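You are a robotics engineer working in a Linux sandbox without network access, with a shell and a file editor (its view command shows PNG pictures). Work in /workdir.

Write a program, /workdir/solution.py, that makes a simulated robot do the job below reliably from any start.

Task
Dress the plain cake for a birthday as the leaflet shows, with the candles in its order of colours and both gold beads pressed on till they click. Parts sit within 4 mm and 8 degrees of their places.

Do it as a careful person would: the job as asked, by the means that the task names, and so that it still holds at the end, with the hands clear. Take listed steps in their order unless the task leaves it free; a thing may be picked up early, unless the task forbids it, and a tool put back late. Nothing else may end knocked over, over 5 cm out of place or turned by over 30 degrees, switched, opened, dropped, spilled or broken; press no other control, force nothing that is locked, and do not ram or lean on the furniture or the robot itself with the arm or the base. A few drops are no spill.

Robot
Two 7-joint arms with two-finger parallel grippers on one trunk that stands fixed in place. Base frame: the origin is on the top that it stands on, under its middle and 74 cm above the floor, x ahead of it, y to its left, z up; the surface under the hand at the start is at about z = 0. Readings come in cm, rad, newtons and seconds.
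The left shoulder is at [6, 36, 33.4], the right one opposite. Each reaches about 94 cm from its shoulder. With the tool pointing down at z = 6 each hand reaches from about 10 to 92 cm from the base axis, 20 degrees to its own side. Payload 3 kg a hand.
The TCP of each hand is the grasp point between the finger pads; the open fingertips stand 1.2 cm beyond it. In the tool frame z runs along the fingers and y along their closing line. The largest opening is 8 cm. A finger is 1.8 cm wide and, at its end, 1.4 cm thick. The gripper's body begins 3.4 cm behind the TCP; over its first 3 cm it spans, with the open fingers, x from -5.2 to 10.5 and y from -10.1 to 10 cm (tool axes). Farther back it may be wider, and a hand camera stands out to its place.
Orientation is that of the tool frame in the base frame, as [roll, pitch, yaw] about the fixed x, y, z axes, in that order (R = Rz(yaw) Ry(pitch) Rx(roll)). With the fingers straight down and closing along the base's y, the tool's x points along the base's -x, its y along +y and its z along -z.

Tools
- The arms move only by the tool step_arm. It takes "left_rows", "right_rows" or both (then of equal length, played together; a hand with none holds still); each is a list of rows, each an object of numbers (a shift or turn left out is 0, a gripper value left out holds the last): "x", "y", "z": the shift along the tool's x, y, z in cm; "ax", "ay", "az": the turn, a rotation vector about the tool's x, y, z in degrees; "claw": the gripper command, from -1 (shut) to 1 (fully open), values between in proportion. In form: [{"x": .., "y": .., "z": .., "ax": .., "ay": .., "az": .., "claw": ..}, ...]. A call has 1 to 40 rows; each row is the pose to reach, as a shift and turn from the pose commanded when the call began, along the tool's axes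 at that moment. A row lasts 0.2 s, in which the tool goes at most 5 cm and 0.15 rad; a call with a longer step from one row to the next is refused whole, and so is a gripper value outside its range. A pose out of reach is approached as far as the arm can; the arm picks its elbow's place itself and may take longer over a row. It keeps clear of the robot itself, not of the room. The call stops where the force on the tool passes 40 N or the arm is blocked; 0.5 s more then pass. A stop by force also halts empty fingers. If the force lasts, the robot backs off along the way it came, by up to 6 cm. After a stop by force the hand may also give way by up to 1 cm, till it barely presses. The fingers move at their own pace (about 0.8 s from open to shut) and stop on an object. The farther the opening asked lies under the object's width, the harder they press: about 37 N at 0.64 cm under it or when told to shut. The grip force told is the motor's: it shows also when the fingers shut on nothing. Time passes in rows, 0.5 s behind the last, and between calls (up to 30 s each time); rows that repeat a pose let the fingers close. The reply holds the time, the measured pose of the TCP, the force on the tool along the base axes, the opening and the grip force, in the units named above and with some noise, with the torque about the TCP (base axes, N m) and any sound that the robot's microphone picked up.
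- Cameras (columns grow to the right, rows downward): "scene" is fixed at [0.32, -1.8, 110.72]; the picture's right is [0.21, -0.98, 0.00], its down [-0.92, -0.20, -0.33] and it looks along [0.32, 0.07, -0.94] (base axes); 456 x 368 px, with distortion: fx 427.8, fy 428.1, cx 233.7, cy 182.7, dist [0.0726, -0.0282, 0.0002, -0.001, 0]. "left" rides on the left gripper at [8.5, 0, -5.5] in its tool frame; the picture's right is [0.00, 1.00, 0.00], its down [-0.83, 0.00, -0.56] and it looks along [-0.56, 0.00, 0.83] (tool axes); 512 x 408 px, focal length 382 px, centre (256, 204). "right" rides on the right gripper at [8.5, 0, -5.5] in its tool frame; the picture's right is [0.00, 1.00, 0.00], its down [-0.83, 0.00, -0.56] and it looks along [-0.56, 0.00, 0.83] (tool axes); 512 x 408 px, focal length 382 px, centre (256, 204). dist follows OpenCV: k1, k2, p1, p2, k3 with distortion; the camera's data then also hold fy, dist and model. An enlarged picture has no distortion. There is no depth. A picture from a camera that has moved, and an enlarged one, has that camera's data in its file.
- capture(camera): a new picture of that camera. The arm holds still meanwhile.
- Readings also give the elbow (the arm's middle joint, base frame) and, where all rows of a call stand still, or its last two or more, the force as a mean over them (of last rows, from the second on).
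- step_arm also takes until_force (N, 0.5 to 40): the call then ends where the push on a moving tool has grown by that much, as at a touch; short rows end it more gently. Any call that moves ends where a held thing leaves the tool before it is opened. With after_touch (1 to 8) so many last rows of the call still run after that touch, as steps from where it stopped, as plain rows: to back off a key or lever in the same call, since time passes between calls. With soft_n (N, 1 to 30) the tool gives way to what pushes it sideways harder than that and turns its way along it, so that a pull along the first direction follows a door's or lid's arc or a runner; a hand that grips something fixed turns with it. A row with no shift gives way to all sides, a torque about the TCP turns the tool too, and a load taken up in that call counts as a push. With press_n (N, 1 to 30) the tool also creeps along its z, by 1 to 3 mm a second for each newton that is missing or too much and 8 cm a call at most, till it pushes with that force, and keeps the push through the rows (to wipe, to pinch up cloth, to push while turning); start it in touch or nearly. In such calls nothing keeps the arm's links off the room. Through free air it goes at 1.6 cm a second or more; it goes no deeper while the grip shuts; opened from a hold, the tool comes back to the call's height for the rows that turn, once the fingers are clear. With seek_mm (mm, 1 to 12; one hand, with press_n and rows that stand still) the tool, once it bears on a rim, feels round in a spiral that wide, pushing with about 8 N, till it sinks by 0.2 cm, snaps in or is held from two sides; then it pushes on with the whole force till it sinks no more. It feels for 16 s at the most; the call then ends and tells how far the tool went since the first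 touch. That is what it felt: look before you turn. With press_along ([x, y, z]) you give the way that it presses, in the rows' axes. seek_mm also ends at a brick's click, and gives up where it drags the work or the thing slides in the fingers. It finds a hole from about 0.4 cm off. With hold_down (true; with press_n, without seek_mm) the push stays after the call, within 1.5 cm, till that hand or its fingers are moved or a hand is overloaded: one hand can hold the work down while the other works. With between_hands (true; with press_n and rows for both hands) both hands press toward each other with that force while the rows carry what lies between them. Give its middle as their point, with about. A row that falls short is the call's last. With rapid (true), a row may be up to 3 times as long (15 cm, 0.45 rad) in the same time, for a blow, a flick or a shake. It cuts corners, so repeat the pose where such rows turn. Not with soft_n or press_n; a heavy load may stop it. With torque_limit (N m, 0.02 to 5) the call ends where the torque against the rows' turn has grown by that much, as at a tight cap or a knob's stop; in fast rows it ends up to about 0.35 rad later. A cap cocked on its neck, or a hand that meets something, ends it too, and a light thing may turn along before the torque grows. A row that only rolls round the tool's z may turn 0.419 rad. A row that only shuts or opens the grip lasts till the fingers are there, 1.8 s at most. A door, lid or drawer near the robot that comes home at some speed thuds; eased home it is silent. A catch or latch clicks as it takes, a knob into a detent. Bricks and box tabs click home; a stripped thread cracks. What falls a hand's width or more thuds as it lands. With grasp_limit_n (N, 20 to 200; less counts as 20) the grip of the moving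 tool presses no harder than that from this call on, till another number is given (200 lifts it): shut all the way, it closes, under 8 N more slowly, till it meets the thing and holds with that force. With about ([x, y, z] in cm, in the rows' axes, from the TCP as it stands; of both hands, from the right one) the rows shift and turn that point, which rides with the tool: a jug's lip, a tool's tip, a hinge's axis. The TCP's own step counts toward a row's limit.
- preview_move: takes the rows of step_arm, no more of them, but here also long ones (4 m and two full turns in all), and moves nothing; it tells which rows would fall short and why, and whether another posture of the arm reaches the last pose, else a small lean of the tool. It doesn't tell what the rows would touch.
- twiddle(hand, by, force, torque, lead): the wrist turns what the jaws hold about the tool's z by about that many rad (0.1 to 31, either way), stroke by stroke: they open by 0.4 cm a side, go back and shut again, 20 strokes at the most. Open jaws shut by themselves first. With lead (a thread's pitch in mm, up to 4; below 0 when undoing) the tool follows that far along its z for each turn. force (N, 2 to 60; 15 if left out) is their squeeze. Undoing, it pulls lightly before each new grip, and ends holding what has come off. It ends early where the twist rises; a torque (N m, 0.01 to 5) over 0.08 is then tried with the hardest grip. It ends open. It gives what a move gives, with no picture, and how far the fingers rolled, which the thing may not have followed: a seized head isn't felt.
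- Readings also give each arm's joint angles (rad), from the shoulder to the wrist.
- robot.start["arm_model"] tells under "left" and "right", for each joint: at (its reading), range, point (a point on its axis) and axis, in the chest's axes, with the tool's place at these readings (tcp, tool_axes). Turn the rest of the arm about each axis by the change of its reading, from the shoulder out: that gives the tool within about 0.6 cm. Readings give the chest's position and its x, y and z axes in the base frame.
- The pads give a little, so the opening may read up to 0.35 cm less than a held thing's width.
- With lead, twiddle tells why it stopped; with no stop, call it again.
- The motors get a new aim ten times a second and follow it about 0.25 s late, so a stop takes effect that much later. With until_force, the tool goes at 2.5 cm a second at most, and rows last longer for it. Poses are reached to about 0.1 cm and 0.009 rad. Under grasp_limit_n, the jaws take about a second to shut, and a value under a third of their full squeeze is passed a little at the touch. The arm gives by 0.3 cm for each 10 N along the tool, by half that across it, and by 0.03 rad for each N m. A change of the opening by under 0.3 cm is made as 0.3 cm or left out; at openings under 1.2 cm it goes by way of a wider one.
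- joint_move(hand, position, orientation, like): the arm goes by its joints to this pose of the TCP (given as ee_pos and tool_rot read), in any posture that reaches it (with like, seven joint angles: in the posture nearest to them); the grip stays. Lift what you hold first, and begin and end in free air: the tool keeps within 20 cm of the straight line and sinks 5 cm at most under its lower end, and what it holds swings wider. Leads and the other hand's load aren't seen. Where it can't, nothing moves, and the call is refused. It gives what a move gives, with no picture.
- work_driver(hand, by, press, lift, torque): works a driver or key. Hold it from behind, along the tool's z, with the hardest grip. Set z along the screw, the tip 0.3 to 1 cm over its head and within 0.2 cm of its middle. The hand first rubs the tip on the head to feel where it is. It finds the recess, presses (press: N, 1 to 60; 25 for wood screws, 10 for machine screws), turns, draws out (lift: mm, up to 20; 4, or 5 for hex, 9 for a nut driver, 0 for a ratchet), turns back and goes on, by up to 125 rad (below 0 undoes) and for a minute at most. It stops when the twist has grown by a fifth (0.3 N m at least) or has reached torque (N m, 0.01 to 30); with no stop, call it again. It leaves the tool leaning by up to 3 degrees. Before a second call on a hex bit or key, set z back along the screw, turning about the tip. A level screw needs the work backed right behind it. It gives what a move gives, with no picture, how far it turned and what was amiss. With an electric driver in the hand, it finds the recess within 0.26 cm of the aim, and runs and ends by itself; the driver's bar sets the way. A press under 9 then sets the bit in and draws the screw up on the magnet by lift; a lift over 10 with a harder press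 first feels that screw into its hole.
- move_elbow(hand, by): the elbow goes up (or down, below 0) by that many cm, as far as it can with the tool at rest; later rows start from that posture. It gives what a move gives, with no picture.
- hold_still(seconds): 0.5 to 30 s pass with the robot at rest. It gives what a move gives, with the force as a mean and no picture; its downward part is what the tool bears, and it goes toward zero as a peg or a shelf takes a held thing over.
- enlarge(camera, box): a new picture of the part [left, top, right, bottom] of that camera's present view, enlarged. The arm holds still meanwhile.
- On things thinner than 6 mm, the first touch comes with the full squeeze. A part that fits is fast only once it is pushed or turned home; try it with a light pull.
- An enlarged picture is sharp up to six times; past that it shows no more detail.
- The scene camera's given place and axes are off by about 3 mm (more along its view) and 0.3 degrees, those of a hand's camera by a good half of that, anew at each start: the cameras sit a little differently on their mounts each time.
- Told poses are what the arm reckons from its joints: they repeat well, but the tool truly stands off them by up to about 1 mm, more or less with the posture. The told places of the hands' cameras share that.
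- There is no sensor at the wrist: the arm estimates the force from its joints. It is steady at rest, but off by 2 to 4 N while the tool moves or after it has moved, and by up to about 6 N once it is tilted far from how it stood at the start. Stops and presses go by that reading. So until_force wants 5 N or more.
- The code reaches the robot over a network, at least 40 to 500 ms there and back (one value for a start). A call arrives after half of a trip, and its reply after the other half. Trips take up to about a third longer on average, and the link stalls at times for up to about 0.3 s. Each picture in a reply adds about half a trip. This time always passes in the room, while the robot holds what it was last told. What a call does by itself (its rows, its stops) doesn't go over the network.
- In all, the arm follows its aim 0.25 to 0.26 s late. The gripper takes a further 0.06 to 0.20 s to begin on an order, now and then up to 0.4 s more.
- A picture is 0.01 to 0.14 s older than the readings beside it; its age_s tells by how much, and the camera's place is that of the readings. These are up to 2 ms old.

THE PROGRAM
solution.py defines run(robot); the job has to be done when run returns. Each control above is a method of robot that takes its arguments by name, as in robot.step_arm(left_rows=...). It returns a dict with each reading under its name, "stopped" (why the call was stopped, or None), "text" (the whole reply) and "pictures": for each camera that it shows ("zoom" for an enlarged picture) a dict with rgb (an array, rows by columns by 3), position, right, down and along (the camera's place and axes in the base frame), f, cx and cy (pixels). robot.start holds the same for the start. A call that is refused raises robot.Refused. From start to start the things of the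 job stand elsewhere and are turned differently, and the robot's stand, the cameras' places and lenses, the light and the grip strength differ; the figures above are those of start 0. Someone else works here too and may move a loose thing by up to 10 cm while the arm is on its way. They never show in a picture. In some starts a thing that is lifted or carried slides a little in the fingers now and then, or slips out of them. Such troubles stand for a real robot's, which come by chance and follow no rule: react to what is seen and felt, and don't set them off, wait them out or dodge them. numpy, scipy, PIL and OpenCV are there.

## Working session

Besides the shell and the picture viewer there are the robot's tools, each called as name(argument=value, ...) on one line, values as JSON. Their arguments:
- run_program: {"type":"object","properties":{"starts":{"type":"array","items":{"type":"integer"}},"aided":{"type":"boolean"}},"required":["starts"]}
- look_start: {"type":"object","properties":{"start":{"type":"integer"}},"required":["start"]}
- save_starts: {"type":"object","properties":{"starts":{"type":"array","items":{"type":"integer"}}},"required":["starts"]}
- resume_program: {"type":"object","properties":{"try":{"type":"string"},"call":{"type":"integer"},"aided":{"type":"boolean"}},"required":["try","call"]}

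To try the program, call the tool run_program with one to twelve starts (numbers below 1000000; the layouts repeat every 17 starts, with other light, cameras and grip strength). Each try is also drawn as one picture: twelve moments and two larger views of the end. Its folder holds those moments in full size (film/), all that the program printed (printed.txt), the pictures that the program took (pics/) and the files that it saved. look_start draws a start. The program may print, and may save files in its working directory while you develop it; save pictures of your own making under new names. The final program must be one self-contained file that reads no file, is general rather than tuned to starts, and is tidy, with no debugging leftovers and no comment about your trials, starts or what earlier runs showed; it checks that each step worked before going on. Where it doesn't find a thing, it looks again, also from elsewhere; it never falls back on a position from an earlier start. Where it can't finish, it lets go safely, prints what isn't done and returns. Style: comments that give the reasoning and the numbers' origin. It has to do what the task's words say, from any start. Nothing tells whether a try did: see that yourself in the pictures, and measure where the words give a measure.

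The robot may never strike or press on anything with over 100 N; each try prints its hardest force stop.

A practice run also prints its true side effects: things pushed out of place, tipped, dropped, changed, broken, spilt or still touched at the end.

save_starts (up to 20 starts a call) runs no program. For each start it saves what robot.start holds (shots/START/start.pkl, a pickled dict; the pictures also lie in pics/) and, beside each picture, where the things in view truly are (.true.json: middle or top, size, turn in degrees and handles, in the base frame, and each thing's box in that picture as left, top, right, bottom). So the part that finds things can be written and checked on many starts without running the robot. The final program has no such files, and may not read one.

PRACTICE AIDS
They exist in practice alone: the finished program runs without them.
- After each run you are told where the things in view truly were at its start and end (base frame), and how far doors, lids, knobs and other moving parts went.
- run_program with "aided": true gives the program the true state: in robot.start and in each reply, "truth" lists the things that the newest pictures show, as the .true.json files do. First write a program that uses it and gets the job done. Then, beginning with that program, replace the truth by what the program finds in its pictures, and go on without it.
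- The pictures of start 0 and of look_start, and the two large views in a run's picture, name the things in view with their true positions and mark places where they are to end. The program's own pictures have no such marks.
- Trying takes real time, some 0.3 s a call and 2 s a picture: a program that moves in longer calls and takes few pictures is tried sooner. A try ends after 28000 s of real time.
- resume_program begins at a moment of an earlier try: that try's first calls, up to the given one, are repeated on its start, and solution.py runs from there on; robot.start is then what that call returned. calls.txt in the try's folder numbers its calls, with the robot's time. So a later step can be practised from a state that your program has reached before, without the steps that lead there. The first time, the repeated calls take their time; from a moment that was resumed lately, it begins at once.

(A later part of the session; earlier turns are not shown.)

```bash
cd /workdir; cat src/p5_arm.py src/p6_scene.py
```

```text
# ---------------------------------------------------------------- one arm

# Edges of the fully open finger on the +y side that its camera sees, in the tool frame.
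FINGER_EDGES = [np.array(chain) for chain in (
    [(0.73, 5.48, 1.05), (0.73, 5.01, 1.05), (0.58, 4, 1.14), (0.26, 4, 1.16)],
    [(-0.2, 4, 1.16), (-0.52, 4.01, 1.16), (-0.72, 4, 1.05), (-0.87, 4, 0.82), (-0.89, 4, 0.5)],
    [(-0.88, 4, 0.05), (-0.88, 4.01, -0.59)],
    [(0.87, 4.94, 0.81), (0.88, 4.94, -0.57)],
    [(0.88, 5.42, 0.78), (0.87, 5.44, -0.34)])]
FINGERS = Shape((0, 0, 0), 0.06, 0.08, chains=FINGER_EDGES + [chain * (1, -1, 1) for chain in FINGER_EDGES])


class Arm:
    """One arm with its gripper and camera."""

    def __init__(self, robot, side):
        self.robot, self.side = robot, side
        self.part = self.grip = self.held = None     # what it carries, how, and its estimate in the tool frame
        self.setbacks = 0                            # steps that have failed in this grip
        self.barred = np.zeros((0, 7))               # postures that the robot has refused
        self.mount, self.finger_views = MOUNT, []
        self.read(robot.start)
        self.plain = self.view_of(robot.start['pictures'][side])
        self.calibrate(self.plain)

    def read(self, reply):
        def reading(name):
            return np.array(reply[f'{self.side}_{name}'], float)
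        self.tool = pose(reading('ee_pos'), Rotation.from_euler('xyz', reading('tool_rot')).as_matrix())
        self.joints, self.force, self.opening = reading('joint angles'), reading('wrist_force'), reading('gripper_width')
        return reply

    def call(self, control, **arguments):
        try:
            return self.read(control(**arguments))
        except self.robot.Refused as refusal:
            raise Refusal(f'the {self.side} arm refused: {refusal}') from refusal

    def rest(self):
        return self.call(self.robot.hold_still, seconds=0.5)

    def swing(self, joints):
        """To these joint angles, through free air. A way that is refused as a whole is tried in halves."""
        tool = forward(self.side, joints)[0]
        try:
            reply = self.call(self.robot.joint_move, hand=self.side, like=joints.tolist(), position=tool[:3, 3].tolist(),
                              orientation=Rotation.from_matrix(tool[:3, :3]).as_euler('xyz').tolist())
        except Refusal:
            if np.abs(joints - self.joints).max() < 0.4:
                self.barred = np.vstack([self.barred, joints])
                raise
            self.swing((self.joints + joints) / 2)
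            return self.swing(joints)
        if reply['stopped']:
            raise Trouble(f"the {self.side} arm stopped: {reply['stopped']}")

    def glide(self, target, step=2.0, guard=None):
        """Straight to a pose, step cm a row, stopping at guard N. Returns the reply.

        The rows count from the commanded pose but are worked out from the measured one, so the arm's lag cancels.
        """
        change = inverse(self.tool) @ target
        move = np.concatenate([change[:3, 3], Rotation.from_matrix(change[:3, :3]).as_rotvec() / DEG])
        count = int(np.clip(np.ceil(max(norm(move[:3]) / step, norm(move[3:]) / 4)), 1, 39))
        rows = [dict(zip(('x', 'y', 'z', 'ax', 'ay', 'az'), (move * min(i / count, 1)).tolist()))
                for i in range(1, count + 2)]
        limit = {'until_force': guard} if guard else {}
        return self.call(self.robot.step_arm, **{f'{self.side}_rows': rows}, **limit)

    def reach(self, target, step=2.0, guard=10):
        """The same, where nothing should be in the way."""
        reply = self.glide(target, step, guard)
        if reply['stopped'] or norm(self.tool[:3, 3] - target[:3, 3]) > 0.3:
            raise Trouble(f"the {self.side} hand fell short: {reply['stopped']}")

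    def rise(self, height):
        self.glide(shifted(self.tool, EZ * height), 1.0)

    def withdraw(self, stance):
        """Back to free air by the planned way, from wherever on that way the hand is."""
        below = stance.tool[2, 3] + stance.rise - self.tool[2, 3]
        if below > 0:
            self.rise(below)
        self.glide(shifted(self.tool, stance.away * max(1 + min(below, 0) / (stance.away[2] + 1e-9), 0)))

    def open_to(self, opening):
        if abs(opening - self.opening) > 0.15:
            self.call(self.robot.step_arm, **{f'{self.side}_rows': [{'claw': float(opening) / 4 - 1}] * 2})

    def shut_on(self, part, grip):
        """Shuts the fingers and tells by their opening whether they hold the part as planned."""
        self.call(self.robot.step_arm, **{f'{self.side}_rows': [{'claw': -1.0}] * 3}, grasp_limit_n=part.kind.squeeze)
        if grip.rough:
            grip = grip._replace(held=part.kind.centred(grip.held), width=max(self.opening, 0.5))
        if abs(self.opening - grip.width) > min(0.25, grip.width / 2):
            raise Trouble(f'the fingers did not close on the {part.kind.name} as planned')
        # The pads leave it free only to shift between them and to turn about their closing line.
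        self.part, self.grip, self.setbacks = part, grip, 0
        self.held = Estimate.about(part.kind.shape, grip.held, (0.06, 0.02, 0.06), np.array([0.5, 3, 0.5]) * DEG,
                                   pivot=EZ * 0.3)

    def let_go(self, opening):
        """Opens the fingers and returns the part, placed where it was."""
        part, self.part = self.part, None
        part.estimate = self.held.moved(self.tool)
        self.open_to(opening)
        return part

    def has_lost(self):
        return self.part is not None and self.opening < self.grip.width / 2

    def load_balls(self):
        return moved_balls(self.held.T, self.part.kind.balls) if self.part else np.zeros((0, 4))

    def body(self):
        """The arm as something in the other arm's way."""
        balls = np.vstack([forward(self.side, self.joints)[1], moved_balls(self.tool, self.load_balls())])
        return hand_world(self.tool, self.opening) + World(balls=balls)

    def screen(self):
        return Shape((0, 0, -5), 1, 1, [Block(*box) for box in hand_boxes(self.opening)[:8]]), self.tool

    def view_of(self, picture):
        axes = Rotation.from_matrix(np.column_stack([picture[k] for k in ('right', 'down', 'along')])).as_matrix()
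        # The camera's told place is a steadier reading of the tool's than ee_pos.
        self.tool = pose(picture['position'], axes) @ inverse(MOUNT)
        return View(picture['rgb'], self.tool @ self.mount, picture['f'], (picture['cx'] - 0.5, picture['cy'] - 0.5),
                    [self.screen()])

    def picture(self, points=None, margin=0.0):
        """A new view; enlarged round the points, with that margin in cm, where this gains detail."""
        if points is not None:
            plain = View(self.plain.rgb, self.tool @ self.mount, self.plain.f, self.plain.middle)
            pixels, border = plain.project(points), margin * plain.pixels_per_cm(np.mean(points, 0))
            low, high = (np.clip(p, 0, plain.size) for p in (pixels.min(0) - border, pixels.max(0) + border))
            size = plain.size * max(((high - low) / plain.size).max(), 1 / 5)
            if size[0] < 0.8 * plain.size[0]:
                low = np.clip((low + high - size) / 2, 0, plain.size - size)
                box = np.round([*low, *(low + size)]).astype(int).tolist()
                return self.view_of(self.robot.enlarge(camera=self.side, box=box)['pictures']['zoom'])
        return self.view_of(self.robot.capture(camera=self.side)['pictures'][self.side])

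    def calibrate(self, view):
        """Finds how the camera sits on its mount from the open fingers in this and earlier plain views."""
        if self.opening < 7.9 or len(self.finger_views) >= 4:
            return
        own = View(view.rgb, MOUNT, view.f, view.middle)
        guesses = [Estimate.about(FINGERS, pose(MOUNT[:3, 3] * k), 0.15, 0.25 * DEG) for k in np.arange(-2, 3) * 0.02]
        fit = best_fits(guesses, own, 2)[0]
        if fit.support > 0.5:
            self.finger_views.append(own)
            self.mount = inverse(Estimate.about(FINGERS, fit.T, 0.15, 0.25 * DEG).fitted(self.finger_views).T) @ MOUNT


# ---------------------------------------------------------------- the scene

# The robot's two pedestals and shoulders, the scene camera's mast, and the wall behind the table.
FIXTURES = World(
    [Prism(pose((6, y, 0)), *box) for y in (36, -36) for box in (
        ((-16, -9.8, 0), (1, 9.8, 3)), ((-16, -7.4, 0), (7.4, 7.4, 10), 7.4), ((-6, -6, 0), (6, 6, 26), 6))]
    + [Prism(np.eye(4), *box) for box in (((-5.5, -5.5, 0), (5.5, 5.5, 9), 5.5), ((-11, -3, 7), (8.4, 3, 11.5)),
                                          ((-3, -3, 0), (3, 3, 115), 3), ((76, -150, 0), (90, 150, 150)))],
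    [(6, y, z, r) for y in (36, -36) for z, r in ((26, 8), (33.4, 10))])


def tints(rgb):
    logs = np.log(np.asarray(rgb, np.float32) + 6)
    return logs[..., :2] - logs[..., 1:]


def tint_at(view, points):
    """The median colour at those of the points that the view shows."""
    pixels = view.project(points)
    column, row = np.round(pixels[view.shows(pixels)]).astype(int).T
    return np.median(tints(view.rgb[row, column]), 0) if len(row) else np.array(TINTS['wood'])


def nearest_colour(tint, colours):
    return min(colours, key=lambda colour: norm(tint - TINTS[colour]))


def colour_mask(view, colour):
    """Pixels whose colour lies within 30 degrees of the named one's hue and is not washed out."""
    tint = tints(cv2.GaussianBlur(view.rgb, (0, 0), 0.8))
    along = tint @ unit(TINTS[colour])
    return (along > 0.14) & (along > np.cos(30 * DEG) * norm(tint, axis=2))


def patches(view, colour, height, gap):
    """The rectangles round large patches of a colour at a height, bridging gaps of so many cm: (pose, half sizes)."""
    mask = cv2.morphologyEx(colour_mask(view, colour).astype(np.uint8), cv2.MORPH_OPEN, np.ones((2, 2), np.uint8))
    count, labels = cv2.connectedComponents(cv2.dilate(mask, None, iterations=int(gap * view.f / view.eye[2] / 2)))
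    found = []
    for label in range(1, count):
        points = view.on_level(np.argwhere((labels == label) & (mask > 0))[:, ::-1], height)
        middle, size, angle = cv2.minAreaRect(points[:, :2].astype(np.float32))
        if max(size) > 12 and len(points) > 300:
            found.append((pose((*middle, 0), turn_z(angle * DEG)), np.array(size) / 2))
    return sorted(found, key=lambda patch: -patch[1].prod())


def rosette_ring(view):
    """Where a ring of pink as wide as the cake's rim shows best."""
    cell = 0.25
    x, y = np.meshgrid(*(np.arange(-40, 40, cell) + view.eye[i] for i in (0, 1)))
    pixels = view.project(np.stack([x, y, np.full_like(x, 8.0)], -1)).astype(np.float32)
    tint = tints(view.rgb)
    pink = cv2.remap(np.clip(tint[..., 0] - tint[..., 1], 0, 0.3), pixels, None, cv2.INTER_LINEAR)
    off_ring = np.abs(np.hypot(*np.mgrid[-44:45, -44:45]) * cell - RIM_RADIUS)
    ring, beside = off_ring < 0.4, (off_ring > 0.9) & (off_ring < 1.5)
    score = cv2.filter2D(pink, -1, ring / ring.sum() - beside / beside.sum())
    best = np.unravel_index(np.argmax(score), score.shape)
    return np.array([x[best], y[best], 0])


def standing_out(view, colour, scale):
    """How much more each place has of a colour than its surroundings; scale is in pixels per cm."""
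    near, around = cv2.GaussianBlur(view.rgb, (0, 0), 0.2 * scale), cv2.medianBlur(view.rgb, 2 * int(3 * scale) + 1)
    if colour == 'white':
        # On wood and on the boards alike, white shows in whichever channel the ground lacks most.
        gain = np.log((near.min(2) + 6.0) / (around.min(2) + 6.0))
        return np.minimum(gain, 3 * (norm(tints(around), axis=2) - norm(tints(near), axis=2)) + 0.1)
    near, around, hue = tints(near), tints(around), unit(TINTS[colour])
    return np.minimum((near - around) @ hue, 2 * near @ hue - norm(near, axis=2))


def reads_upright(view, banner):
    """Whether the banner's two words read the right way up: the gap between them is left of the middle."""
    side = np.sign(apply(inverse(banner.T), view.eye)[1])
    x, z = np.meshgrid(np.arange(-1.6, 1.61, 0.04), np.linspace(1.1, 1.9, 9))
    pixels = view.project(apply(banner.T, np.stack([-side * x, 0 * x + side * 0.15, z], -1))).astype(np.float32)
    ink = cv2.remap(view.rgb[..., 1].astype(np.float32), pixels, None, cv2.INTER_LINEAR).mean(0)
    ink = np.convolve(ink, np.ones(7) / 7, 'same')
    left, right = (ink[np.abs(x[0] - gap) < 0.3].min() for gap in (-0.95, 0.95))
    return left < right


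class Thing:
    """Something whose pose is followed from picture to picture."""

    def __init__(self, estimate):
        self.estimate, self.eye = estimate, np.zeros(3)

    def follow(self, view, screens, stray, least_support=0.4):
        """Updates the pose from a new view and tells whether the thing is there.

        The arm's own error changes with its posture, by up to a millimetre, so a view from elsewhere loosens what is
        known. stray holds the (shift, tilt) sigmas of a second guess, for a thing that has been nudged.
        """
        drift = 0.02 + 0.08 * min(norm(view.eye - self.eye) / 20, 1)
        guesses = [self.estimate.loosened(drift, drift * 3 * DEG).favoured(0.3),
                   self.estimate.loosened(*stray).favoured(0)]
        fit = best_fits(guesses, view, 2, screens)[0]
        if fit.support < least_support:
            return False
        self.estimate, self.eye = fit, view.eye
        return True


class Part(Thing):
    def __init__(self, kind, colour, estimate, racked=False):
        super().__init__(estimate)
        self.kind, self.colour, self.racked = kind, colour, racked
        self.place, self.failures, self.loose = None, 0, True      # loose: it has not been pressed home
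        self.origin, self.crowded = estimate.T, True     # where it was picked up, and whether that was a tight spot

    def balls(self):
        return moved_balls(self.estimate.T, self.kind.balls)


class Scene:
    """What is known of the things on the table. A part that is being carried is not among them."""

    def __init__(self):
        self.cake = self.leaflet = self.tray = None
        self.boards, self.parts = {}, []

    def world(self, without=None):
        prisms, balls = [], [part.balls() for part in self.parts if part is not without]
        if self.tray is not None:
            prisms += [Prism(self.tray, (*-TRAY_HALF + inset, 0), (*TRAY_HALF - inset, top), 1.2)
                       for inset, top in ((0, TRAY_TOP), (1, TOWEL_TOP))]
        if self.leaflet:
            prisms.append(Prism(self.leaflet.T, (-21.5, -1, -16), (21.5, 30.7, 0.3)))
        else:
            prisms.append(Prism(np.eye(4), (30, -70, 0), (76, 70, 27)))
        if self.cake:
            foot = pose(self.cake.estimate.centre * (1, 1, 0))
            prisms += [Prism(foot, (-r, -r, 0), (r, r, top), r) for r, top in ((9.4, CAKE_TOP), (11.8, 0.5))]
            balls.append(moved_balls(foot, ROSETTES))
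        for board, T in self.boards.items():
            prisms += [Prism(T, *box) for box in [board.PLATE] + board.racks]
            balls.append(moved_balls(T, board.pegs))
        return FIXTURES + World(prisms, np.vstack(balls + [np.zeros((0, 4))]))

    def screens(self, without=None):
        out = [(part.kind.shape, part.estimate.T) for part in self.parts if part is not without]
        out += [(board.shape, T) for board, T in self.boards.items()]
        out += [(TRAY, self.tray)] if self.tray is not None else []
        return out + ([(CAKE_BULK, self.cake.estimate.T)] if self.cake else [])

    def is_taken(self, centre, without=None):
        return any(norm(part.estimate.centre - centre) < 1 for part in self.parts if part is not without)

    def surface(self, place):
        """The point of the topmost surface at this x and y."""
        probe = place * (1, 1, 0) + np.outer(np.arange(0.05, 30, 0.1), EZ)
        return probe[np.argmax(self.world().room_to_prisms(probe, 1) > 0)] - 0.05 * EZ

    def grounded(self, part):
        """A part's pose, raised if the pictures put it a little into what it lies on."""
        T, world = part.estimate.T, self.world(without=part)
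        lifts = np.arange(0, 0.5, 0.02)
        clear = world.room_to_prisms(apply(T, part.kind.skin) + lifts[:, None, None] * EZ, 1).min(1) > 0
        return T if part.racked else shifted(T, EZ * max(lifts[np.argmax(clear)] - 0.02, 0))

    def fit_cake(self, view, middle):
        """Lays the pattern of holes over the cake at every turn. What is on the cake has moved with it."""
        seated = [part for part in self.parts if part.place]
        shape = cake_top([part.place.hole for part in seated if part.kind is HOLDER])
        guesses = [Estimate.about(shape, pose(middle, turn_z(yaw)), (0.25, 0.25, 0.1), (0.002, 0.002, 3 * DEG))
                   for yaw in np.arange(0, 360, 4) * DEG]
        fit = best_fits(guesses, view, 6)[0]
        if fit.support > 0.4:
            for part in seated:
                part.estimate = part.estimate.moved(fit.T @ inverse(self.cake.estimate.T)).loosened(0.1)
            self.cake = Thing(Estimate(cake_top(), fit.T, fit.spread))
        return fit.support > 0.4

    def fit_board(self, view, T):
        """Finds which board a patch is and how it is turned. Returns that board, or None."""
        fits = []
        for board, quarter in itertools.product(BOARDS, range(4)):
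            guess = Estimate.about(board.shape, T @ pose(rotation=turn_z(quarter * np.pi / 2)), (0.4, 0.4, 0.05),
                                   (0.001, 0.001, 2 * DEG))
            fits.append((best_fits([guess], view, 1)[0], board))
        fit, board = max(fits, key=lambda entry: entry[0].evidence)
        if fit.support < 0.45:
            return None
        self.boards[board] = fit.T
        return board

    def take_stock(self, view, board):
        """Notes what stands in a board's rack."""
        fit = Estimate.about(board.shape, self.boards[board], (0.15, 0.15, 0.05), (0.001, 0.001, DEG)).fitted([view])
        self.boards[board] = fit.T
        self.parts = [part for part in self.parts if not (part.racked and part.kind is board.kind)]
        for slot in apply(fit.T, board.slots):
            guess = Estimate.about(board.kind.shape, pose(slot), (0.1, 0.1, 0.05), (DEG, DEG, 0), pivot=slot + EZ)
            found = best_fits([guess], view, 1, self.screens())[0]
            tint = tint_at(view, apply(found.T, np.outer(np.linspace(4, 6, 9), EZ)))
            if found.support > 0.4 and nearest_colour(tint, TINTS) != 'teal':
                self.parts.append(Part(board.kind, nearest_colour(tint, board.kind.colours), found, racked=True))

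    def fit_tray(self, view, T):
        guesses = [Estimate.about(TRAY, T @ pose(rotation=turn_z(yaw)), (0.3, 0.3, 0.05), (0.001, 0.001, 2 * DEG))
                   for yaw in (0, np.pi / 2)]
        self.tray = best_fits(guesses, view, 2)[0].T

    def spots(self, view, colour, cake_weight):
        """Places that stand out in a colour and are not accounted for, the likeliest first."""
        scale = view.f / view.eye[2]
        score = standing_out(view, colour, scale).astype(np.float32)
        rows, columns = np.mgrid[:score.shape[0]:4, :score.shape[1]:4]
        ground = view.on_level(np.stack([columns, rows], -1).reshape(-1, 2), 2)
        covered = view.screens[0][0].hides(view.screens[0][1], ground, view.eye)
        covered = cv2.dilate(covered.reshape(rows.shape).astype(np.uint8), None, iterations=3).ravel() > 0
        tall = World([prism for prism in self.world().prisms if prism.high[2] > 3.5 and prism.half[2] != CAKE_TOP / 2])
        for share in np.linspace(0, 0.5, 12):
            covered |= tall.room_to_prisms(ground + share * (view.eye - ground), 1) < 0.5
        weight = np.where(covered, 0, 1.0)
        if self.cake:
            # The cake and its foil are full of gleams and pink, so they come last.
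            for height in (0, 4, 8):
                level = view.eye + (ground - view.eye) * (view.eye[2] - height) / (view.eye[2] - 2)
                on_cake = norm((level - self.cake.estimate.centre)[:, :2], axis=1) < (9.6 if height else 12)
                weight[on_cake] = np.minimum(weight[on_cake], cake_weight)
        score *= cv2.resize(weight.reshape(rows.shape), score.shape[::-1], interpolation=cv2.INTER_NEAREST)
        while True:
            for ball in np.vstack([part.balls() for part in self.parts] + [np.zeros((0, 4))]):
                middle = np.round(view.project(ball[:3])).astype(int).tolist()
                cv2.circle(score, middle, int((ball[3] + 0.35) * view.pixels_per_cm(ball[:3])) + 1, 0, -1)
            peak = np.unravel_index(np.argmax(score), score.shape)
            if score[peak] < 0.07:
                return
            labels = cv2.connectedComponents(cv2.dilate((score > 0.4 * score[peak]).astype(np.uint8), None))[1]
            patch = labels == labels[peak]
            middle = np.array(cv2.minAreaRect(np.argwhere(patch)[:, ::-1].astype(np.float32))[0])
            score[cv2.dilate(patch.astype(np.uint8), None, iterations=2) > 0] = 0
            for height in (CAKE_TOP, 3.2, 0.8, 0):
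                place = self.surface(view.on_level(middle, height + 1.3))
                if place[2] > height - 0.1:
                    yield place
                    break

    def identify(self, view, kind, place, part=None):
        """The poses in which a loose part near this place may lie, each unlike the others, the likeliest first."""
        def guess(T, tilt, shift):
            sway = np.array([1, 1, 0]) * (10 if tilt in kind.leans or kind is HOLDER else 3) + EZ * 8
            # An upright bead shows no hole, so it has fewer edges to speak for it.
            favour = 0.7 if kind is BEAD and tilt == 0 else 0
            return Estimate.about(kind.shape, T, (shift, shift, 0.35), sway * DEG).favoured(favour)

        guesses, screens = [], self.screens(part)
        for tilt, showy in itertools.product(kind.rests + kind.leans, kind.showy):
            count = np.clip(9 * kind.shape.reach * (np.sin(tilt * DEG) if kind.round else 1), 1, 60)
            for azimuth in np.linspace(0, 2 * np.pi, int(round(max(count, 18 * np.sin(tilt * DEG)))), endpoint=False):
                T = kind.resting(place, azimuth, tilt * DEG)
                guesses.append(guess(shifted(T, -T[:3, :3] @ showy * (1, 1, 0)), tilt, 0.5))
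        fits = best_fits(guesses, view, 14, screens)
        # With place and heading now known closely, each rest gets another chance, as does the pose known before.
        place, heading = self.surface(fits[0].centre), kind.heading(fits[0].T)
        guesses = [guess(kind.resting(place, heading + turned, tilt * DEG), tilt, 0.2)
                   for tilt in kind.rests for turned in (0, np.pi)]
        guesses += [part.estimate.loosened(0.2, 3 * DEG).favoured(0)] if part else []
        rivals = []
        for fit in sorted(fits + best_fits(guesses, view, 6, screens), key=lambda fit: -fit.evidence):
            if all(angle_between(fit.T[:3, 2], rival.T[:3, 2]) > 15 * DEG for rival in rivals):
                rivals.append(fit)
        return rivals[:5]
```

```bash
cd /workdir; cat src/p7_plan.py
```

```text
# ---------------------------------------------------------------- planning

OTHER = {'left': 'right', 'right': 'left'}
# Where an idle hand waits: high on its own side, clear of the boards and of the other arm.
PARKED = {side: pose((30, 1.45 * at[1], 40), tool_rotation(0.3 * np.sign(at[1]), -20 * DEG))
          for side, at in SHOULDER.items()}
AIR = 2.5       # the room that a hand needs where a move by the joints begins or ends


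def cheapest(costs, count=None):
    """The indices of the finite costs, the lowest first."""
    return zip(*np.unravel_index(np.argsort(costs, None)[:np.isfinite(costs).sum()][:count], costs.shape))


def best_posture(side, tool, world, room):
    """The cheapest posture for a tool pose in which the arm keeps that much room, or None."""
    q, cost = postures(side, tool, 150)
    q = q[np.argsort(cost)[:np.isfinite(cost).sum()]][::2]
    if len(q):
        rooms = world.ball_room(forward(side, q)[1], room + 2)
        for wanted in (room + 2, room):
            if rooms.max() >= wanted - 0.01:
                return q[np.argmax(rooms >= wanted - 0.01)]
    return None


def followed(side, tools, joints):
    """The posture in which an arm ends that goes through these nearby tool poses, or None if it has to jump."""
    for tool in tools[np.linspace(0, len(tools) - 1, 4).astype(int)[1:]]:
        before, joints = joints, posture_near(side, tool, joints)
        if joints is None or np.abs(joints - before).max() > 0.3:
            return None
    return joints


def body_at(side, joints, opening):
    tool, balls = forward(side, joints)
    return hand_world(tool, opening) + World(balls=balls)


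@functools.cache
def parked_joints(side):
    return best_posture(side, PARKED[side], FIXTURES, 1)


class Router:
    """Finds joint angles to pass through on the way to a goal, by growing a tree of free moves from each end."""
    chance = np.random.default_rng(0)

    def __init__(self, arm, goal, world):
        self.arm, self.world, self.ends = arm, world, np.array([arm.joints, goal])
        self.bar_radii = np.minimum(0.7 * norm(self.ends[:, None] - arm.barred, axis=2).min(0), 0.6)
        self.end_places, self.end_rooms = self.rooms(self.ends)

    def rooms(self, joints):
        tools, balls = forward(self.arm.side, joints)
        balls = np.concatenate([balls, moved_balls(tools, self.arm.load_balls())], 1)
        room = np.minimum(self.world.hand_room(tools, self.arm.opening, 4).min(0), self.world.ball_room(balls, 4))
        barred = (norm(joints[:, None] - self.arm.barred, axis=2) < self.bar_radii).any(1)
        return tools[:, :3, 3], np.where(barred, -1, room)

    def reached(self, a, b, wanted):
        """The posture farthest along from a to b that one joint move gets to with the wanted room, or None."""
        steps = along_line(a, b, 0.05)
        places, room = self.rooms(steps)
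        # Near both ends of the whole way it is enough to keep most of the room that is there.
        least = (np.minimum(0.6 * self.end_rooms, self.end_rooms - 0.1)
                 + 0.15 * norm(places[:, None] - self.end_places, axis=2)).min(1)
        count = np.argmin(np.append(room >= np.minimum(least, wanted), False))
        while count > 5 or count == len(steps):
            # joint_move takes no way that strays 20 cm from the straight line or sinks 5 cm under its lower end.
            way = places[:count]
            if (norm(way - np.linspace(way[0], way[-1], count), axis=1).max() < 17
                    and way[:, 2].min() > way[[0, -1], 2].min() - 4):
                return steps[count - 1]
            count = count * 2 // 3
        return None

    def aims(self, count):
        """Postures to grow toward: the other end, both ends raised, the parked one, then any near the straight way."""
        side = self.arm.side
        yield self.ends[1]
        for height in (12, 24):
            for end in self.ends[::-1]:
                raised = posture_near(side, shifted(forward(side, end)[0], EZ * height), end)
                yield parked_joints(side) if raised is None or np.abs(raised - end).max() > 1 else raised
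        yield from [parked_joints(side)] * 2
        share = np.clip(self.chance.uniform(-0.3, 1.3, (4 * count, 1)), 0, 1)
        q = self.ends[0] + share * np.diff(self.ends, axis=0) + self.chance.normal(0, 0.5, (4 * count, 7))
        q = np.clip(q, LOWEST + 0.15, HIGHEST - 0.15)
        yield from q[self.rooms(q)[1] > 3.9][:count]

    def stops(self):
        for wanted, count in ((3.5, 40), (2, 150)):
            trees = [[[end]] for end in self.ends]      # each entry is a way from that end

            def grown(tree, toward):
                way = min(tree, key=lambda way: norm(way[-1] - toward))
                joints = self.reached(way[-1], toward, wanted)
                if joints is not None:
                    tree.append(way + [joints])
                return joints

            for i, toward in enumerate(self.aims(count)):
                new = grown(trees[i % 2], toward)
                if new is not None and np.array_equal(grown(trees[1 - i % 2], new), new):
                    return self.shortened(trees[0][-1] + trees[1][-1][-2::-1], wanted)
        raise Trouble(f'the {self.arm.side} arm has no free way')

    def shortened(self, way, wanted):
        if len(way) == 1:
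            return []
        i = next((i for i in range(len(way) - 1, 1, -1)
                  if np.array_equal(self.reached(way[0], way[i], wanted), way[i])), 1)
        return [way[i]] + self.shortened(way[i:], wanted)


def viewpoint(arms, world, target, distance, slants, facing=None):
    """The arm and its joint angles for a clear look at a target from about that far and slant (degrees off upright).

    facing is the azimuth, seen from the target, that the camera should best be at.
    """
    yaw, slant, far = (a.ravel() for a in np.meshgrid(np.arange(0, 360, 15) * DEG, np.array(slants) * DEG,
                                                      distance + np.array([0, 6, 14])))
    tools = pose(rotation=tool_rotation(yaw, slant - CAMERA_LEAN))
    tools = shifted(tools, target - apply(tools @ MOUNT, EZ * far[:, None, None])[:, 0])
    common = 0.1 * (far - distance) + 2 * np.abs(slant - slants[0] * DEG)
    common += np.where(world.hand_room(tools, 8, 4).min(0) > 3, 0, np.inf)
    if facing is not None:
        common += 1 + np.cos(yaw - facing)
    costs = np.array([common + posture_costs(arm.side, tools) + 0.2 * angle_between(tools[:, :3, 1], arm.tool[:3, 1])
                      + 0.02 * norm(target - SHOULDER[arm.side]) for arm in arms])
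    for a, i in cheapest(costs):
        if world.in_sight(apply(tools[i], MOUNT[:3, 3]), target, 4):
            joints = best_posture(arms[a].side, tools[i], world, 2)
            if joints is not None:
                return arms[a], joints
    raise Trouble('no place to look from')


def aim(tool, kind, T, held):
    """The tool pose nearest to this one in which a part, held so, is at pose T but for its spin."""
    M = T[:3, :3].T @ tool[:3, :3] @ held[:3, :3]
    spin = np.arctan2(M[1, 0] - M[0, 1], M[0, 0] + M[1, 1])
    return T @ pose(rotation=turn_z(spin if kind.round else np.pi * round(spin / np.pi))) @ inverse(held)


class Stance(NamedTuple):
    """Where a hand takes or leaves a part. It comes from a posture in free air, and straight down the last bit."""
    tool: np.ndarray
    rise: float             # the height of that last bit
    away: np.ndarray        # the shift from its top to free air
    joints: np.ndarray


class Stances:
    """The tool poses for a part: a row for each grip (or each pose of the part) and a column for each spin.

    Costs are worked out for all at once from the hand's room and the arm's posture. The whole arm and the way up
    are checked only for a pose that is about to be chosen.
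    """

    def __init__(self, world, kind, T, grips, rise, shunned=(), rows=True):
        self.world, self.kind, self.rise = world, kind, rise
        spins = kind.spins[:1] if np.all(grips.rough) else kind.spins
        self.tools = (T[..., None, :, :] @ spins @ inverse(grips.held)[..., None, :, :]).reshape(-1, len(spins), 4, 4)
        self.held = np.broadcast_to(grips.held, (len(self.tools), 4, 4))
        self.openings, self.widths = (np.broadcast_to(a, len(self.tools)) for a in (grips.opening, grips.width))
        room = np.zeros((2, *self.tools.shape[:2]))
        free = np.broadcast_to(np.reshape(rows, (-1, 1)), room.shape[1:])
        room[:, free] = world.hand_room(self.tools[free], self.openings[np.nonzero(free)[0]], 2)
        free = room.min(0) > 0.12
        self.costs = {side: np.full(free.shape, np.inf) for side in SHOULDER}
        for side, costs in self.costs.items() if free.any() else ():
            costs[free] = (0.12 / room[0, free] + 0.4 / room[1, free] + posture_costs(side, self.tools[free])
                           + 0.02 * norm(self.tools[free][:, :3, 3] - SHOULDER[side], axis=1))
        # What has gone wrong before is tried again only for want of anything else.
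        for side, tool in shunned:
            self.costs[side] += 2 * (norm(self.tools[..., :3, :] - tool[:3], axis=-2) < (0.4, 0.4, 0.4, 2)).all(-1)

    def best(self, side, row=None):
        """The cheapest stance that stands the full check, in one row or in all; or None."""
        costs = self.costs[side] if row is None else self.costs[side][row:row + 1]
        for _ in range(40):
            i, spin = np.unravel_index(np.argmin(costs), costs.shape)
            if np.isinf(costs[i, spin]):
                break
            stance = self.checked(side, i + (row or 0), spin)
            if stance:
                return stance
            # Poses turned much the same way are likely to fail as well, so others are tried before them.
            tools = self.tools if row is None else self.tools[row:row + 1]
            costs += 0.3 * (norm(tools[..., :3, :3] - tools[i, spin, :3, :3], axis=(-2, -1)) < 0.3)
            costs[i, spin] = np.inf
        costs[:] = np.inf
        return None

    def checked(self, side, row, spin):
        tool, opening = self.tools[row, spin], self.openings[row]
        world = self.world + body_at(OTHER[side], parked_joints(OTHER[side]), 8)
        shutting = np.linspace(opening, self.widths[row], 5)
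        if self.world.hand_room(np.array([tool] * len(shutting)), shutting, 1).min() < 0.03:
            return None
        low = best_posture(side, tool, world, 0.5)
        if low is None:
            return None
        skin = apply(tool @ self.held[row], self.kind.skin)
        heights = np.concatenate([np.arange(0, 5, 0.5), np.arange(5, 20)])
        beyond = np.maximum(heights - self.rise, 0)
        # Close to its shoulder the arm cannot fold any further, and has to rise outward.
        for slope in (0, 1):
            away = np.outer(beyond, EZ + slope * unit((tool[:3, 3] - SHOULDER[side]) * (1, 1, 0)))
            tools = pose(away + np.outer(heights - beyond, EZ)) @ tool
            balls = moved_balls(tools @ self.held[row], self.kind.balls)
            room, load_room = world.hand_room(tools, opening, 3).min(0), world.ball_room(balls, 3)
            own_room = room_to_hand(apply(inverse(tools), skin), opening).min(1)
            top = np.argmax((np.min([room, load_room, own_room], 0) > AIR) & (heights >= max(5, self.rise)))
            if not top or min(room[:top].min(), own_room[:top].min()) < 0.1:
                continue
            if slope and load_room[:top][beyond[:top] > 0].min(initial=1) < 0.3:
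                continue
            joints = followed(side, tools[:top + 1], low)
            if joints is not None and world.ball_room(forward(side, joints)[1], 3) > 1.5:
                return Stance(tool, self.rise, away[top], joints)
        return None


def sight_costs(kind, held):
    """How ill the hand's camera would see a part, held so, meet its place; inf if that is out of the picture."""
    costs = np.zeros(len(held))
    feet = np.array([(0, 0, 0)] if kind.round else [(-6, 0, 0), (6, 0, 0)])
    for below in (0.3, 4):
        seen = apply(inverse(MOUNT) @ held, feet - EZ * below)
        costs[(np.abs(seen[..., :2]) > 0.97 * HALF_VIEW * seen[..., 2:]).any((1, 2))] = np.inf
    # Holes are best seen from some 40 degrees off upright; a pole's top shows from any side.
    slant = angle_between(apply(inverse(held), MOUNT[:3, 3]) - feet.mean(0), EZ)
    if kind is not BEAD:
        costs[slant > 72 * DEG] = np.inf
    return costs + 0.8 * np.abs(slant - 38 * DEG) + 0.5 * angle_between(held[:, :3, 2], -EZ)


def elbow_room(world, places):
    """How far places are from all that stands higher than a board, up to the 12 cm that a hand can use."""
    points = places * (1, 1, 0) + EZ * 2
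    rooms = [prism.distance(points) for prism in world.prisms if prism.high[2] > 1]
    rooms += [norm(points - ball[:3], axis=1) - ball[3] for ball in world.balls]
    return np.min(rooms, 0, initial=12)


def for_leaving(grips):
    """To let go, the fingers need to open only a little."""
    return grips._replace(opening=grips.width + 0.7)


class Meeting(NamedTuple):
    """A hand-over: both arms' postures, with the taker BACK cm short of the part, and its grip."""
    giver: np.ndarray
    taker: np.ndarray
    grip: Grip


BACK = 7


class Planner:
    """Finds how a part gets to its goal: straight from hand to place, by way of the other hand, or laid down anew."""
    # What the last two ways cost on top of a grip; a plain placing costs about 3.
    DETOURS = (7, 12)

    def __init__(self, scene, part, goal, shunned):
        self.scene, self.part, self.kind, self.goal, self.shunned = scene, part, part.kind, goal, shunned
        self.world = scene.world(without=part)

    def at_goal(self, grips, rows=True):
        return Stances(self.world, self.kind, self.goal, for_leaving(grips), self.kind.entry + 2, self.shunned, rows)

    def picking(self):
        """The arm, grip and stance to pick the part up with, such that it can go on from there."""
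        grips, T = self.kind.grips, self.scene.grounded(self.part)
        picks = Stances(self.world, self.kind, self.kind.squared(T), grips, 3.5 if self.part.racked else 1.5,
                        self.shunned)
        sight = sight_costs(self.kind, grips.held)
        usable = np.isfinite(sight + np.minimum(*picks.costs.values()).min(1))
        places = self.at_goal(grips, usable)
        sides, ways = list(SHOULDER), (self.placing, self.handing_over, self.laying_down)
        onward = np.array([[places.costs[side].min(1) + sight, *np.outer(self.DETOURS, np.ones(len(sight)))]
                           for side in sides])
        while True:
            picking = np.array([picks.costs[side].min(1) + grips.cost for side in sides])
            totals = picking[:, None] + onward
            s, way, g = np.unravel_index(np.argmin(totals), totals.shape)
            if np.isinf(totals[s, way, g]):
                return None
            stance = picks.best(sides[s], g)
            if stance and picks.costs[sides[s]][g].min() + grips.cost[g] <= picking[s, g]:
                if ways[way](sides[s], grips.at(g)):
                    return sides[s], grips.at(g), stance
                onward[s, way, g] = np.inf

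    def rough_picking(self):
        """The same for a part that no proper grip can take where it is. It is only carried into the open."""
        T = self.scene.grounded(self.part)
        for count in () if self.part.racked else (6000, 40000):
            grips = self.kind.rough_grips(T, count)
            picks = Stances(self.world, self.kind, T, grips, 1.5, self.shunned)
            costs = np.array([picks.costs[side][:, 0] + grips.cost for side in SHOULDER])
            for s, g in cheapest(costs, 150):
                side, grip = list(SHOULDER)[s], grips.at(g)
                shut = grip._replace(held=self.kind.centred(grip.held))
                # Off the middle, the part is pushed there by one finger, so its way must be level and free.
                pushed = apply(picks.tools[g, 0] @ np.linspace(grip.held, shut.held, 4), self.kind.skin)
                if self.world.room(pushed + EZ * 0.15, 1).min() > 0 and (stance := picks.best(side, g)):
                    if self.laying_down(side, shut):
                        return side, grip, stance
        return None

    def placing(self, side, grip):
        if grip.rough or np.isinf(sight_costs(self.kind, grip.held[None])[0]):
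            return None
        return self.at_goal(grip).best(side)

    def takes(self):
        """The grips from above that a taker may use, and their stances at the goal."""
        grips = self.kind.grips
        grips = grips._replace(cost=grips.cost + sight_costs(self.kind, grips.held))
        grips = grips.at(np.isfinite(grips.cost) & (grips.held[:, 2, 2] < -0.85))
        return grips, self.at_goal(grips)

    def handing_over(self, side, grip):
        if len(self.kind.stretches) < 2 or grip.rough:
            return None
        (takes, places), taker = self.takes, OTHER[side]
        costs = takes.cost + places.costs[taker].min(1)
        rows = np.argsort(costs)[:min(40, np.isfinite(costs).sum())]
        # The giver's hand is thought of as high above the table, so that only the hands are in each other's way.
        giver = pose(EZ * 100)
        tools = giver @ grip.held @ self.kind.spins[::3 if self.kind.round else 1] @ inverse(takes.held[rows])[:, None]
        hand = hand_world(giver, grip.width) + hand_world(giver, grip.opening)
        room = hand.hand_room(tools.reshape(-1, 4, 4), takes.opening[rows].repeat(tools.shape[1]), 2)
        room = room.reshape(2, *tools.shape[:2])
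        totals = np.where(room.min(0) > 0.2, costs[rows, None] + 0.2 / (room[0] + 0.01) + 1 / (room[1] + 0.01), np.inf)
        for i, spin in cheapest(totals, 30):
            tool, take = tools[i, spin], takes.at(rows[i])
            # The taker comes along its own z and the giver leaves along its own.
            steps = pose(np.outer((0.7, 1.5, 3, 5, BACK), EZ))
            passing = np.concatenate([tool @ inverse(steps), steps @ tool])
            if (hand.hand_room(passing, take.opening, 1).min() > 0.2 and places.best(taker, rows[i])
                    and hand.in_sight(apply(tool, MOUNT[:3, 3]), tool[:3, 3], 2)):
                joints = self.meeting(side, inverse(giver) @ tool)
                if joints:
                    return Meeting(*joints, take)
        return None

    def meeting(self, side, between):
        """Postures, in the free space over the table's middle, in which the two hands stand so to each other."""
        turns = Rotation.random(150, random_state=0).as_matrix()
        gives = np.concatenate([pose(place, turns) for place in ((36, 0, 42), (44, 0, 50))])
        takes, back = gives @ between, pose(np.linspace(0 * EZ, -EZ * BACK, 4))
        # Each hand should come from its own side, so that the arms don't cross.
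        crossing = np.sign(SHOULDER[side][1]) * (gives[:, 1, 2] - takes[:, 1, 2])
        costs = posture_costs(side, gives) + posture_costs(OTHER[side], takes) + 2 * crossing
        for i, in cheapest(costs, 15):
            giver = best_posture(side, gives[i], self.world, 4)
            if giver is None or self.world.hand_room(np.array([gives[i], takes[i]]), 8, 5).min() < 4:
                continue
            taker = best_posture(OTHER[side], takes[i], self.world + body_at(side, giver, 4), 2.5)
            if taker is None or World(balls=forward(side, giver)[1]).hand_room(takes[i][None], 4, 2).min() < 1:
                continue
            backed = {s: followed(s, tool @ back, q)
                      for s, tool, q in ((side, gives[i], giver), (OTHER[side], takes[i], taker))}
            if all(q is not None and self.world.ball_room(forward(s, q)[1], 4) > 3 for s, q in backed.items()):
                return giver, backed[OTHER[side]]
        return None

    def open_places(self):
        """Level places on the table or a board with the most room round them, well apart."""
        grid = np.array([(x, y, 0) for x in range(16, 52, 3) for y in range(-51, 52, 3)], float)
        grid[:, 2] = np.where(self.world.room_to_prisms(grid + EZ * 0.4, 1) > 0, 0, 0.8)
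        round_it = np.array([direction(a, np.pi / 2) for a in np.arange(12) * np.pi / 6]) * (self.kind.shape.reach + 1)
        level = np.abs(self.world.room_to_prisms(grid[:, None] + round_it + EZ * 0.3, 1) - 0.3).max(1) < 0.1
        room = level * elbow_room(self.world, grid)
        places = []
        while len(places) < 5 and room.max() > self.kind.shape.reach + 2:
            places.append(grid[np.argmax(room)])
            room[norm(grid - places[-1], axis=1) < 12] = 0
        return places

    def laying_down(self, side, grip, anyhow=False):
        """A stance to lay the part down at an open place, in a handier rest than it had or out of a tight spot."""
        tilt = angle_between(self.part.origin[:3, 2], EZ) / DEG
        rank = np.argmin(np.abs(np.array(self.kind.rests) - tilt))
        rests = [self.kind.resting(np.zeros(3), 0, rest * DEG)
                 for rest in self.kind.rests[:None if anyhow else rank + self.part.crowded]]
        # Out of a rough grip it is put down just as it lay.
        as_it_lay = self.kind.standing_on(np.zeros(3), self.part.origin[:3, :3])
        for rest in [as_it_lay] if grip.rough else rests + [as_it_lay] * anyhow:
            turned = pose(EZ * 0.1, turn_z(np.arange(12) * np.pi / 6)) @ rest
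            alone = Stances(World(), self.kind, shifted(turned[::4], EX * 40), grip, 1.5)
            for place in self.open_places if np.isfinite(np.minimum(*alone.costs.values())).any() else ():
                poses = shifted(turned, place)
                stance = Stances(self.world, self.kind, poses, for_leaving(grip), 1.5, self.shunned).best(side)
                if stance:
                    return stance
        return None
```

```bash
cd /workdir; sed -n 1,260p src/p8_job.py
```

```text
# ---------------------------------------------------------------- the job

class Place:
    """Where one part belongs: in a hole of the cake, or on the parts that fill other places."""

    def __init__(self, name, kind, colour=None, hole=None, on=(), after=()):
        self.name, self.kind, self.colour, self.hole, self.on = name, kind, colour or kind.colours[0], hole, on
        self.needs, self.part = [*on, *after], None

    def marks(self, scene):
        """The things whose poses fix this place."""
        return [place.part for place in self.on] or [scene.cake]

    def mouths(self, scene):
        """The points at which the part first meets what takes it."""
        if self.on:
            return np.array([apply(part.estimate.T, EZ * part.kind.shape.solids[0].high[2])
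                             for part in self.marks(scene)])
        return apply(scene.cake.estimate.T, [(*self.hole, CAKE_TOP)])

    def goal(self, scene):
        mouths = self.mouths(scene)
        along = mouths[-1] - mouths[0] if len(mouths) > 1 else scene.cake.estimate.T[:3, 0]
        return pose(mouths.mean(0) - EZ * self.kind.entry, turn_z(np.arctan2(along[1], along[0])))

    def holds(self, scene, part):
        """Whether a part is within the task's 4 mm and 8 degrees of this place, with some to spare."""
        return (norm(part.estimate.centre - apply(self.goal(scene), self.kind.shape.centre)) < 0.35
                and angle_between(part.estimate.T[:3, 2], EZ) < 7 * DEG and not (self.kind is BEAD and part.loose))


class Job:
    # Places on the table to look down on. The first three show its middle and both sides; the rest, its fringes.
    OUTLOOKS = [np.array((x, y, 0.0)) for x, y in ((36, 0), (36, -30), (36, 30), (22, -12), (22, 12), (48, -42),
                                                   (48, 42), (24, -54), (24, 54), (44, 0))]
    ROUNDS = 14     # steps (picks, hand-overs, tries to place) that one part may take

    def __init__(self, robot):
        self.arms = {side: Arm(robot, side) for side in SHOULDER}
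        self.scene, self.places, self.shunned = Scene(), [], []
        self.last_seen, self.cake_in_doubt = None, False

    # ------------------------------------------------------------ getting about

    def travel(self, arm, joints, make_room=True):
        """Takes an arm through free air; the other one first gets out of its way."""
        other = self.arms[OTHER[arm.side]]
        if make_room and not other.part:
            self.travel(other, parked_joints(other.side), make_room=False)
        if np.abs(arm.joints - joints).max() < 0.03:
            return
        for tries_left in range(5, -1, -1):
            try:
                for stop in Router(arm, joints, self.scene.world() + other.body()).stops():
                    arm.swing(stop)
                    self.check_load(arm)
                break
            except Refusal:
                if not tries_left or np.array_equal(arm.barred[-1], joints):
                    raise
        arm.rest()
        self.check_load(arm)

    def check_load(self, arm):
        """If the part has slipped out, it is noted as lying somewhere below the hand."""
        if arm.has_lost():
            part = arm.let_go(arm.grip.opening)
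            self.lose(part, part.estimate.centre)
            raise Trouble(f'the {part.kind.name} slipped out of the hand')

    def lose(self, part, near):
        self.scene.parts = [other for other in self.scene.parts if other is not part]
        self.last_seen = self.scene.surface(near)

    def go_look(self, target, distance, slants, facing=None, without=None):
        """Brings a free hand's camera to look at a target, and returns that arm."""
        free = [arm for arm in self.arms.values() if not arm.part]
        arm, joints = viewpoint(free, self.scene.world(without), target, distance, slants, facing)
        self.travel(arm, joints)
        return arm

    # ------------------------------------------------------------ finding things

    def find_leaflet(self):
        """Finds the leaflet, which stands at the back of the table, and returns the candles' colours in its order."""
        for y in (0, 20, -20, 40, -40):
            arm = self.go_look(np.array([42, y, 27.0]), 30, (42, 35), facing=np.pi)
            view = arm.picture()
            arm.calibrate(view)
            guesses = [Estimate.about(LEAFLET, pose((x, y + dy, 0.8), turn_z((yaw - 90) * DEG) @ turn(EX * LEAFLET_LEAN)),
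                                      (1, 2.5, 0.1), (0.005, 0.005, 2 * DEG))
                       for x in range(40, 59, 3) for dy in (-16, -8, 0, 8, 16) for yaw in (-8, -4, 0, 4, 8)]
            self.scene.leaflet = fit = best_fits(guesses, view, 6)[0]
            drawn = apply(fit.T, DRAWN_CANDLES)
            if fit.support > 0.35 and view.shows(view.project(drawn), 20).all():
                view = arm.picture(drawn, 8)
                fit = fit.loosened(0.1).fitted([view])
                stroke = np.outer(np.linspace(-0.5, 0.5, 11), EY)
                readings = []
                # The strokes are 4 mm wide, so a few sideways shifts are tried and the clearest reading is kept.
                for shift in np.linspace(-0.2, 0.2, 9):
                    seen = np.array([tint_at(view, apply(fit.T, at + stroke + EX * shift)) for at in DRAWN_CANDLES])
                    match = (seen - seen.mean(0)) @ unit([TINTS[colour] for colour in CANDLE_COLOURS]).T
                    order = linear_sum_assignment(-match)[1]
                    readings.append((match[range(5), order].min(), [CANDLE_COLOURS[i] for i in order]))
                clarity, order = max(readings)
                if clarity > 0.1:
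                    return order
            self.scene.leaflet = None
        raise Trouble('the leaflet could not be read')

    def look_for_cake(self, arm, view):
        middle = rosette_ring(view)
        return self.scene.fit_cake(arm.picture([middle + EZ * CAKE_TOP], 9), middle)

    def find_cake_again(self):
        for place in [self.scene.cake.estimate.centre] + self.OUTLOOKS[:3]:
            arm = self.go_look(place, 50, (0, 15, 30))
            if self.look_for_cake(arm, arm.picture()):
                return
        raise Trouble('the cake cannot be found')

    def find_board(self, near):
        arm = self.go_look(near, 50, (0, 10, 20))
        for T, half in patches(arm.picture(), 'teal', 0.8, 1):
            if half.min() > 11 and norm(T[:2, 3] - near[:2]) < 20:
                if board := self.scene.fit_board(arm.picture([T[:3, 3]], 16), T):
                    # What stands in a rack shows best from the side.
                    slots, T = apply(self.scene.boards[board], board.slots) + EZ * 5, self.scene.boards[board]
                    arm = self.go_look(slots.mean(0), 38, (30, 20, 40, 10), np.arctan2(-T[1, 1], -T[0, 1]))
                    return self.scene.take_stock(arm.picture(slots, 7), board)

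    def find_tray(self, near):
        arm = self.go_look(near, 45, (0, 10, 20))
        for T, half in patches(arm.picture(), 'blue', TRAY_TOP, 3)[:1]:
            self.scene.fit_tray(arm.picture([T[:3, 3] + EZ * TRAY_TOP], 11), T)

    def survey(self):
        """Finds the cake, the tray and the boards with what stands in their racks."""
        for count, place in enumerate(self.OUTLOOKS):
            if count >= 3 and self.scene.cake and len(self.scene.boards) == len(BOARDS):
                return
            arm = self.go_look(place, 55, (0, 10, 20))
            view = arm.picture()
            arm.calibrate(view)
            if not self.scene.cake:
                self.look_for_cake(arm, view)
            for T, half in patches(view, 'teal', 0.8, 1):
                if half.min() > 5 and all(norm(T[:3, 3] - known[:3, 3]) > 16 for known in self.scene.boards.values()):
                    self.find_board(T[:3, 3])
            for T, half in patches(view, 'blue', TRAY_TOP, 3)[:1] if self.scene.tray is None else ():
                self.find_tray(T[:3, 3])
        if not self.scene.cake:
            raise Trouble('the cake cannot be found')

    def missing(self):
        """The kind and colour of each part that the job needs and whose whereabouts are not known."""
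        wanted = [(place.kind, place.colour) for place in self.places]
        for part in self.scene.parts + [arm.part for arm in self.arms.values() if arm.part]:
            if (part.kind, part.colour) in wanted:
                wanted.remove((part.kind, part.colour))
        return wanted

    def search(self, outlooks, cake_weight):
        """Looks down from one place after another till no loose part is missing."""
        for place, height, slants in outlooks:
            if not self.missing():
                return
            try:
                arm = self.go_look(place, height, slants)
            except Trouble:
                continue
            view = arm.picture()
            for colour in dict.fromkeys(colour for _, colour in self.missing()):
                for spot in itertools.islice(self.scene.spots(view, colour, cake_weight), 8):
                    kinds = dict.fromkeys(kind for kind, wanted in self.missing() if wanted == colour)
                    if not kinds:
                        break
                    self.examine(arm, spot, kinds, colour)

    def examine(self, arm, spot, kinds, colour):
        view = arm.picture([spot + EZ], 2.5 * max(kind.shape.reach for kind in kinds))
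        fit, kind = max(((self.scene.identify(view, kind, spot)[0], kind) for kind in kinds),
                        key=lambda entry: entry[0].evidence)
        if fit.support > 0.5 and fit.evidence > 1.5 and not self.scene.is_taken(fit.centre):
            self.scene.parts.append(Part(kind, colour, fit))

    def search_everywhere(self, near=None):
        """The cake is full of gleams and pink, so it is searched only near where a part was lost, or late."""
        if near is not None:
            self.search([(near, 42, (0, 10, 20)), (near, 36, (35, 25))], 0.3)
        self.search([(place, 55, (0, 10, 20)) for place in self.OUTLOOKS[2::-1] + self.OUTLOOKS[3:5]], 0)
        self.search([(place, 50, (10, 0, 20)) for place in self.OUTLOOKS], 0.3)

    def study(self, part):
        """Makes sure how a loose part lies: from above, then aslant till one reading stands out."""
        kind, centre = part.kind, part.estimate.centre
        distance = 20 + 1.5 * kind.shape.reach
        arm = self.go_look(centre, distance, (0, 10, 20, 30), without=part)
        view = arm.picture([centre], kind.shape.reach + 2.5)
        rivals = self.scene.identify(view, kind, self.scene.surface(centre), part)
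        for turned in (0, 2, -2) if rivals[0].support > 0.45 else ():
            T = rivals[0].T
            # A banner is looked at from its flat side, anything else from its foot's.
            side = -T[:3, 2] if kind.round else T[:3, 1] * np.sign(T[:3, 1] @ (view.eye - rivals[0].centre + EX))
            facing = np.arctan2(side[1], side[0]) + turned if turned or np.hypot(*side[:2]) > 0.4 else None
            arm = self.go_look(rivals[0].centre, distance, (40, 30, 50, 20), facing, part)
            view = arm.picture([rivals[0].centre], kind.shape.reach + 1.5)
            rivals = best_fits([rival.loosened(0.12, 2 * DEG) for rival in rivals], view, 5, self.scene.screens(part))
            unlike = [rival for rival in rivals if angle_between(rival.T[:3, 2], rivals[0].T[:3, 2]) > 15 * DEG
                      and (kind.round or abs(rival.T[:3, 2] @ rivals[0].T[:3, 2]) < 0.9)]
            if rivals[0].support > 0.5 and all(rivals[0].evidence > rival.evidence + 1 for rival in unlike):
                break
        if rivals[0].support < 0.45 or self.scene.is_taken(rivals[0].centre, part):
            self.lose(part, centre)
            raise Trouble(f'the {kind.name} is no longer where it was')
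        part.estimate, part.eye = rivals[0], view.eye
        if kind is BANNER and not reads_upright(view, part.estimate):
            part.estimate.T = part.estimate.T @ pose(2 * kind.shape.centre, turn_y(np.pi))

    # ------------------------------------------------------------ handling a part

    def pick(self, part, place):
        if not part.racked:
            self.study(part)
        if place.holds(self.scene, part):
            place.part, part.place = part, place
            return
        kind = part.kind
        part.origin = part.estimate.T
        part.crowded = elbow_room(self.scene.world(part), part.estimate.centre[None])[0] < 7
        planner = Planner(self.scene, part, place.goal(self.scene), self.shunned)
        plan = planner.picking() or planner.rough_picking()
        if not plan:
            raise Trouble(f'there is no way to take the {kind.name}')
        side, grip, stance = plan
        arm = self.arms[side]
        self.travel(arm, stance.joints)
        arm.open_to(grip.opening)
        try:
            for above in (stance.rise, 0):
                view = arm.picture(apply(part.estimate.T, kind.shape.box), 1)
                if not part.follow(view, self.scene.screens(part), (0.3, 4 * DEG)):
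                    if part.racked:
                        self.lose(part, part.estimate.centre)
                    raise Trouble(f'the {kind.name} has moved')
                target = aim(stance.tool, kind, part.estimate.T, grip.held)
                self.keep_to_plan(arm, target, stance, grip.opening, part)
                arm.reach(shifted(target, EZ * above))
            arm.shut_on(part, grip)
            part.racked = False
            self.scene.parts.remove(part)
        except Trouble:
            self.shunned.append((side, stance.tool))
            arm.open_to(grip.opening)
            raise
        finally:
            arm.withdraw(stance)
        self.check_load(arm)
```

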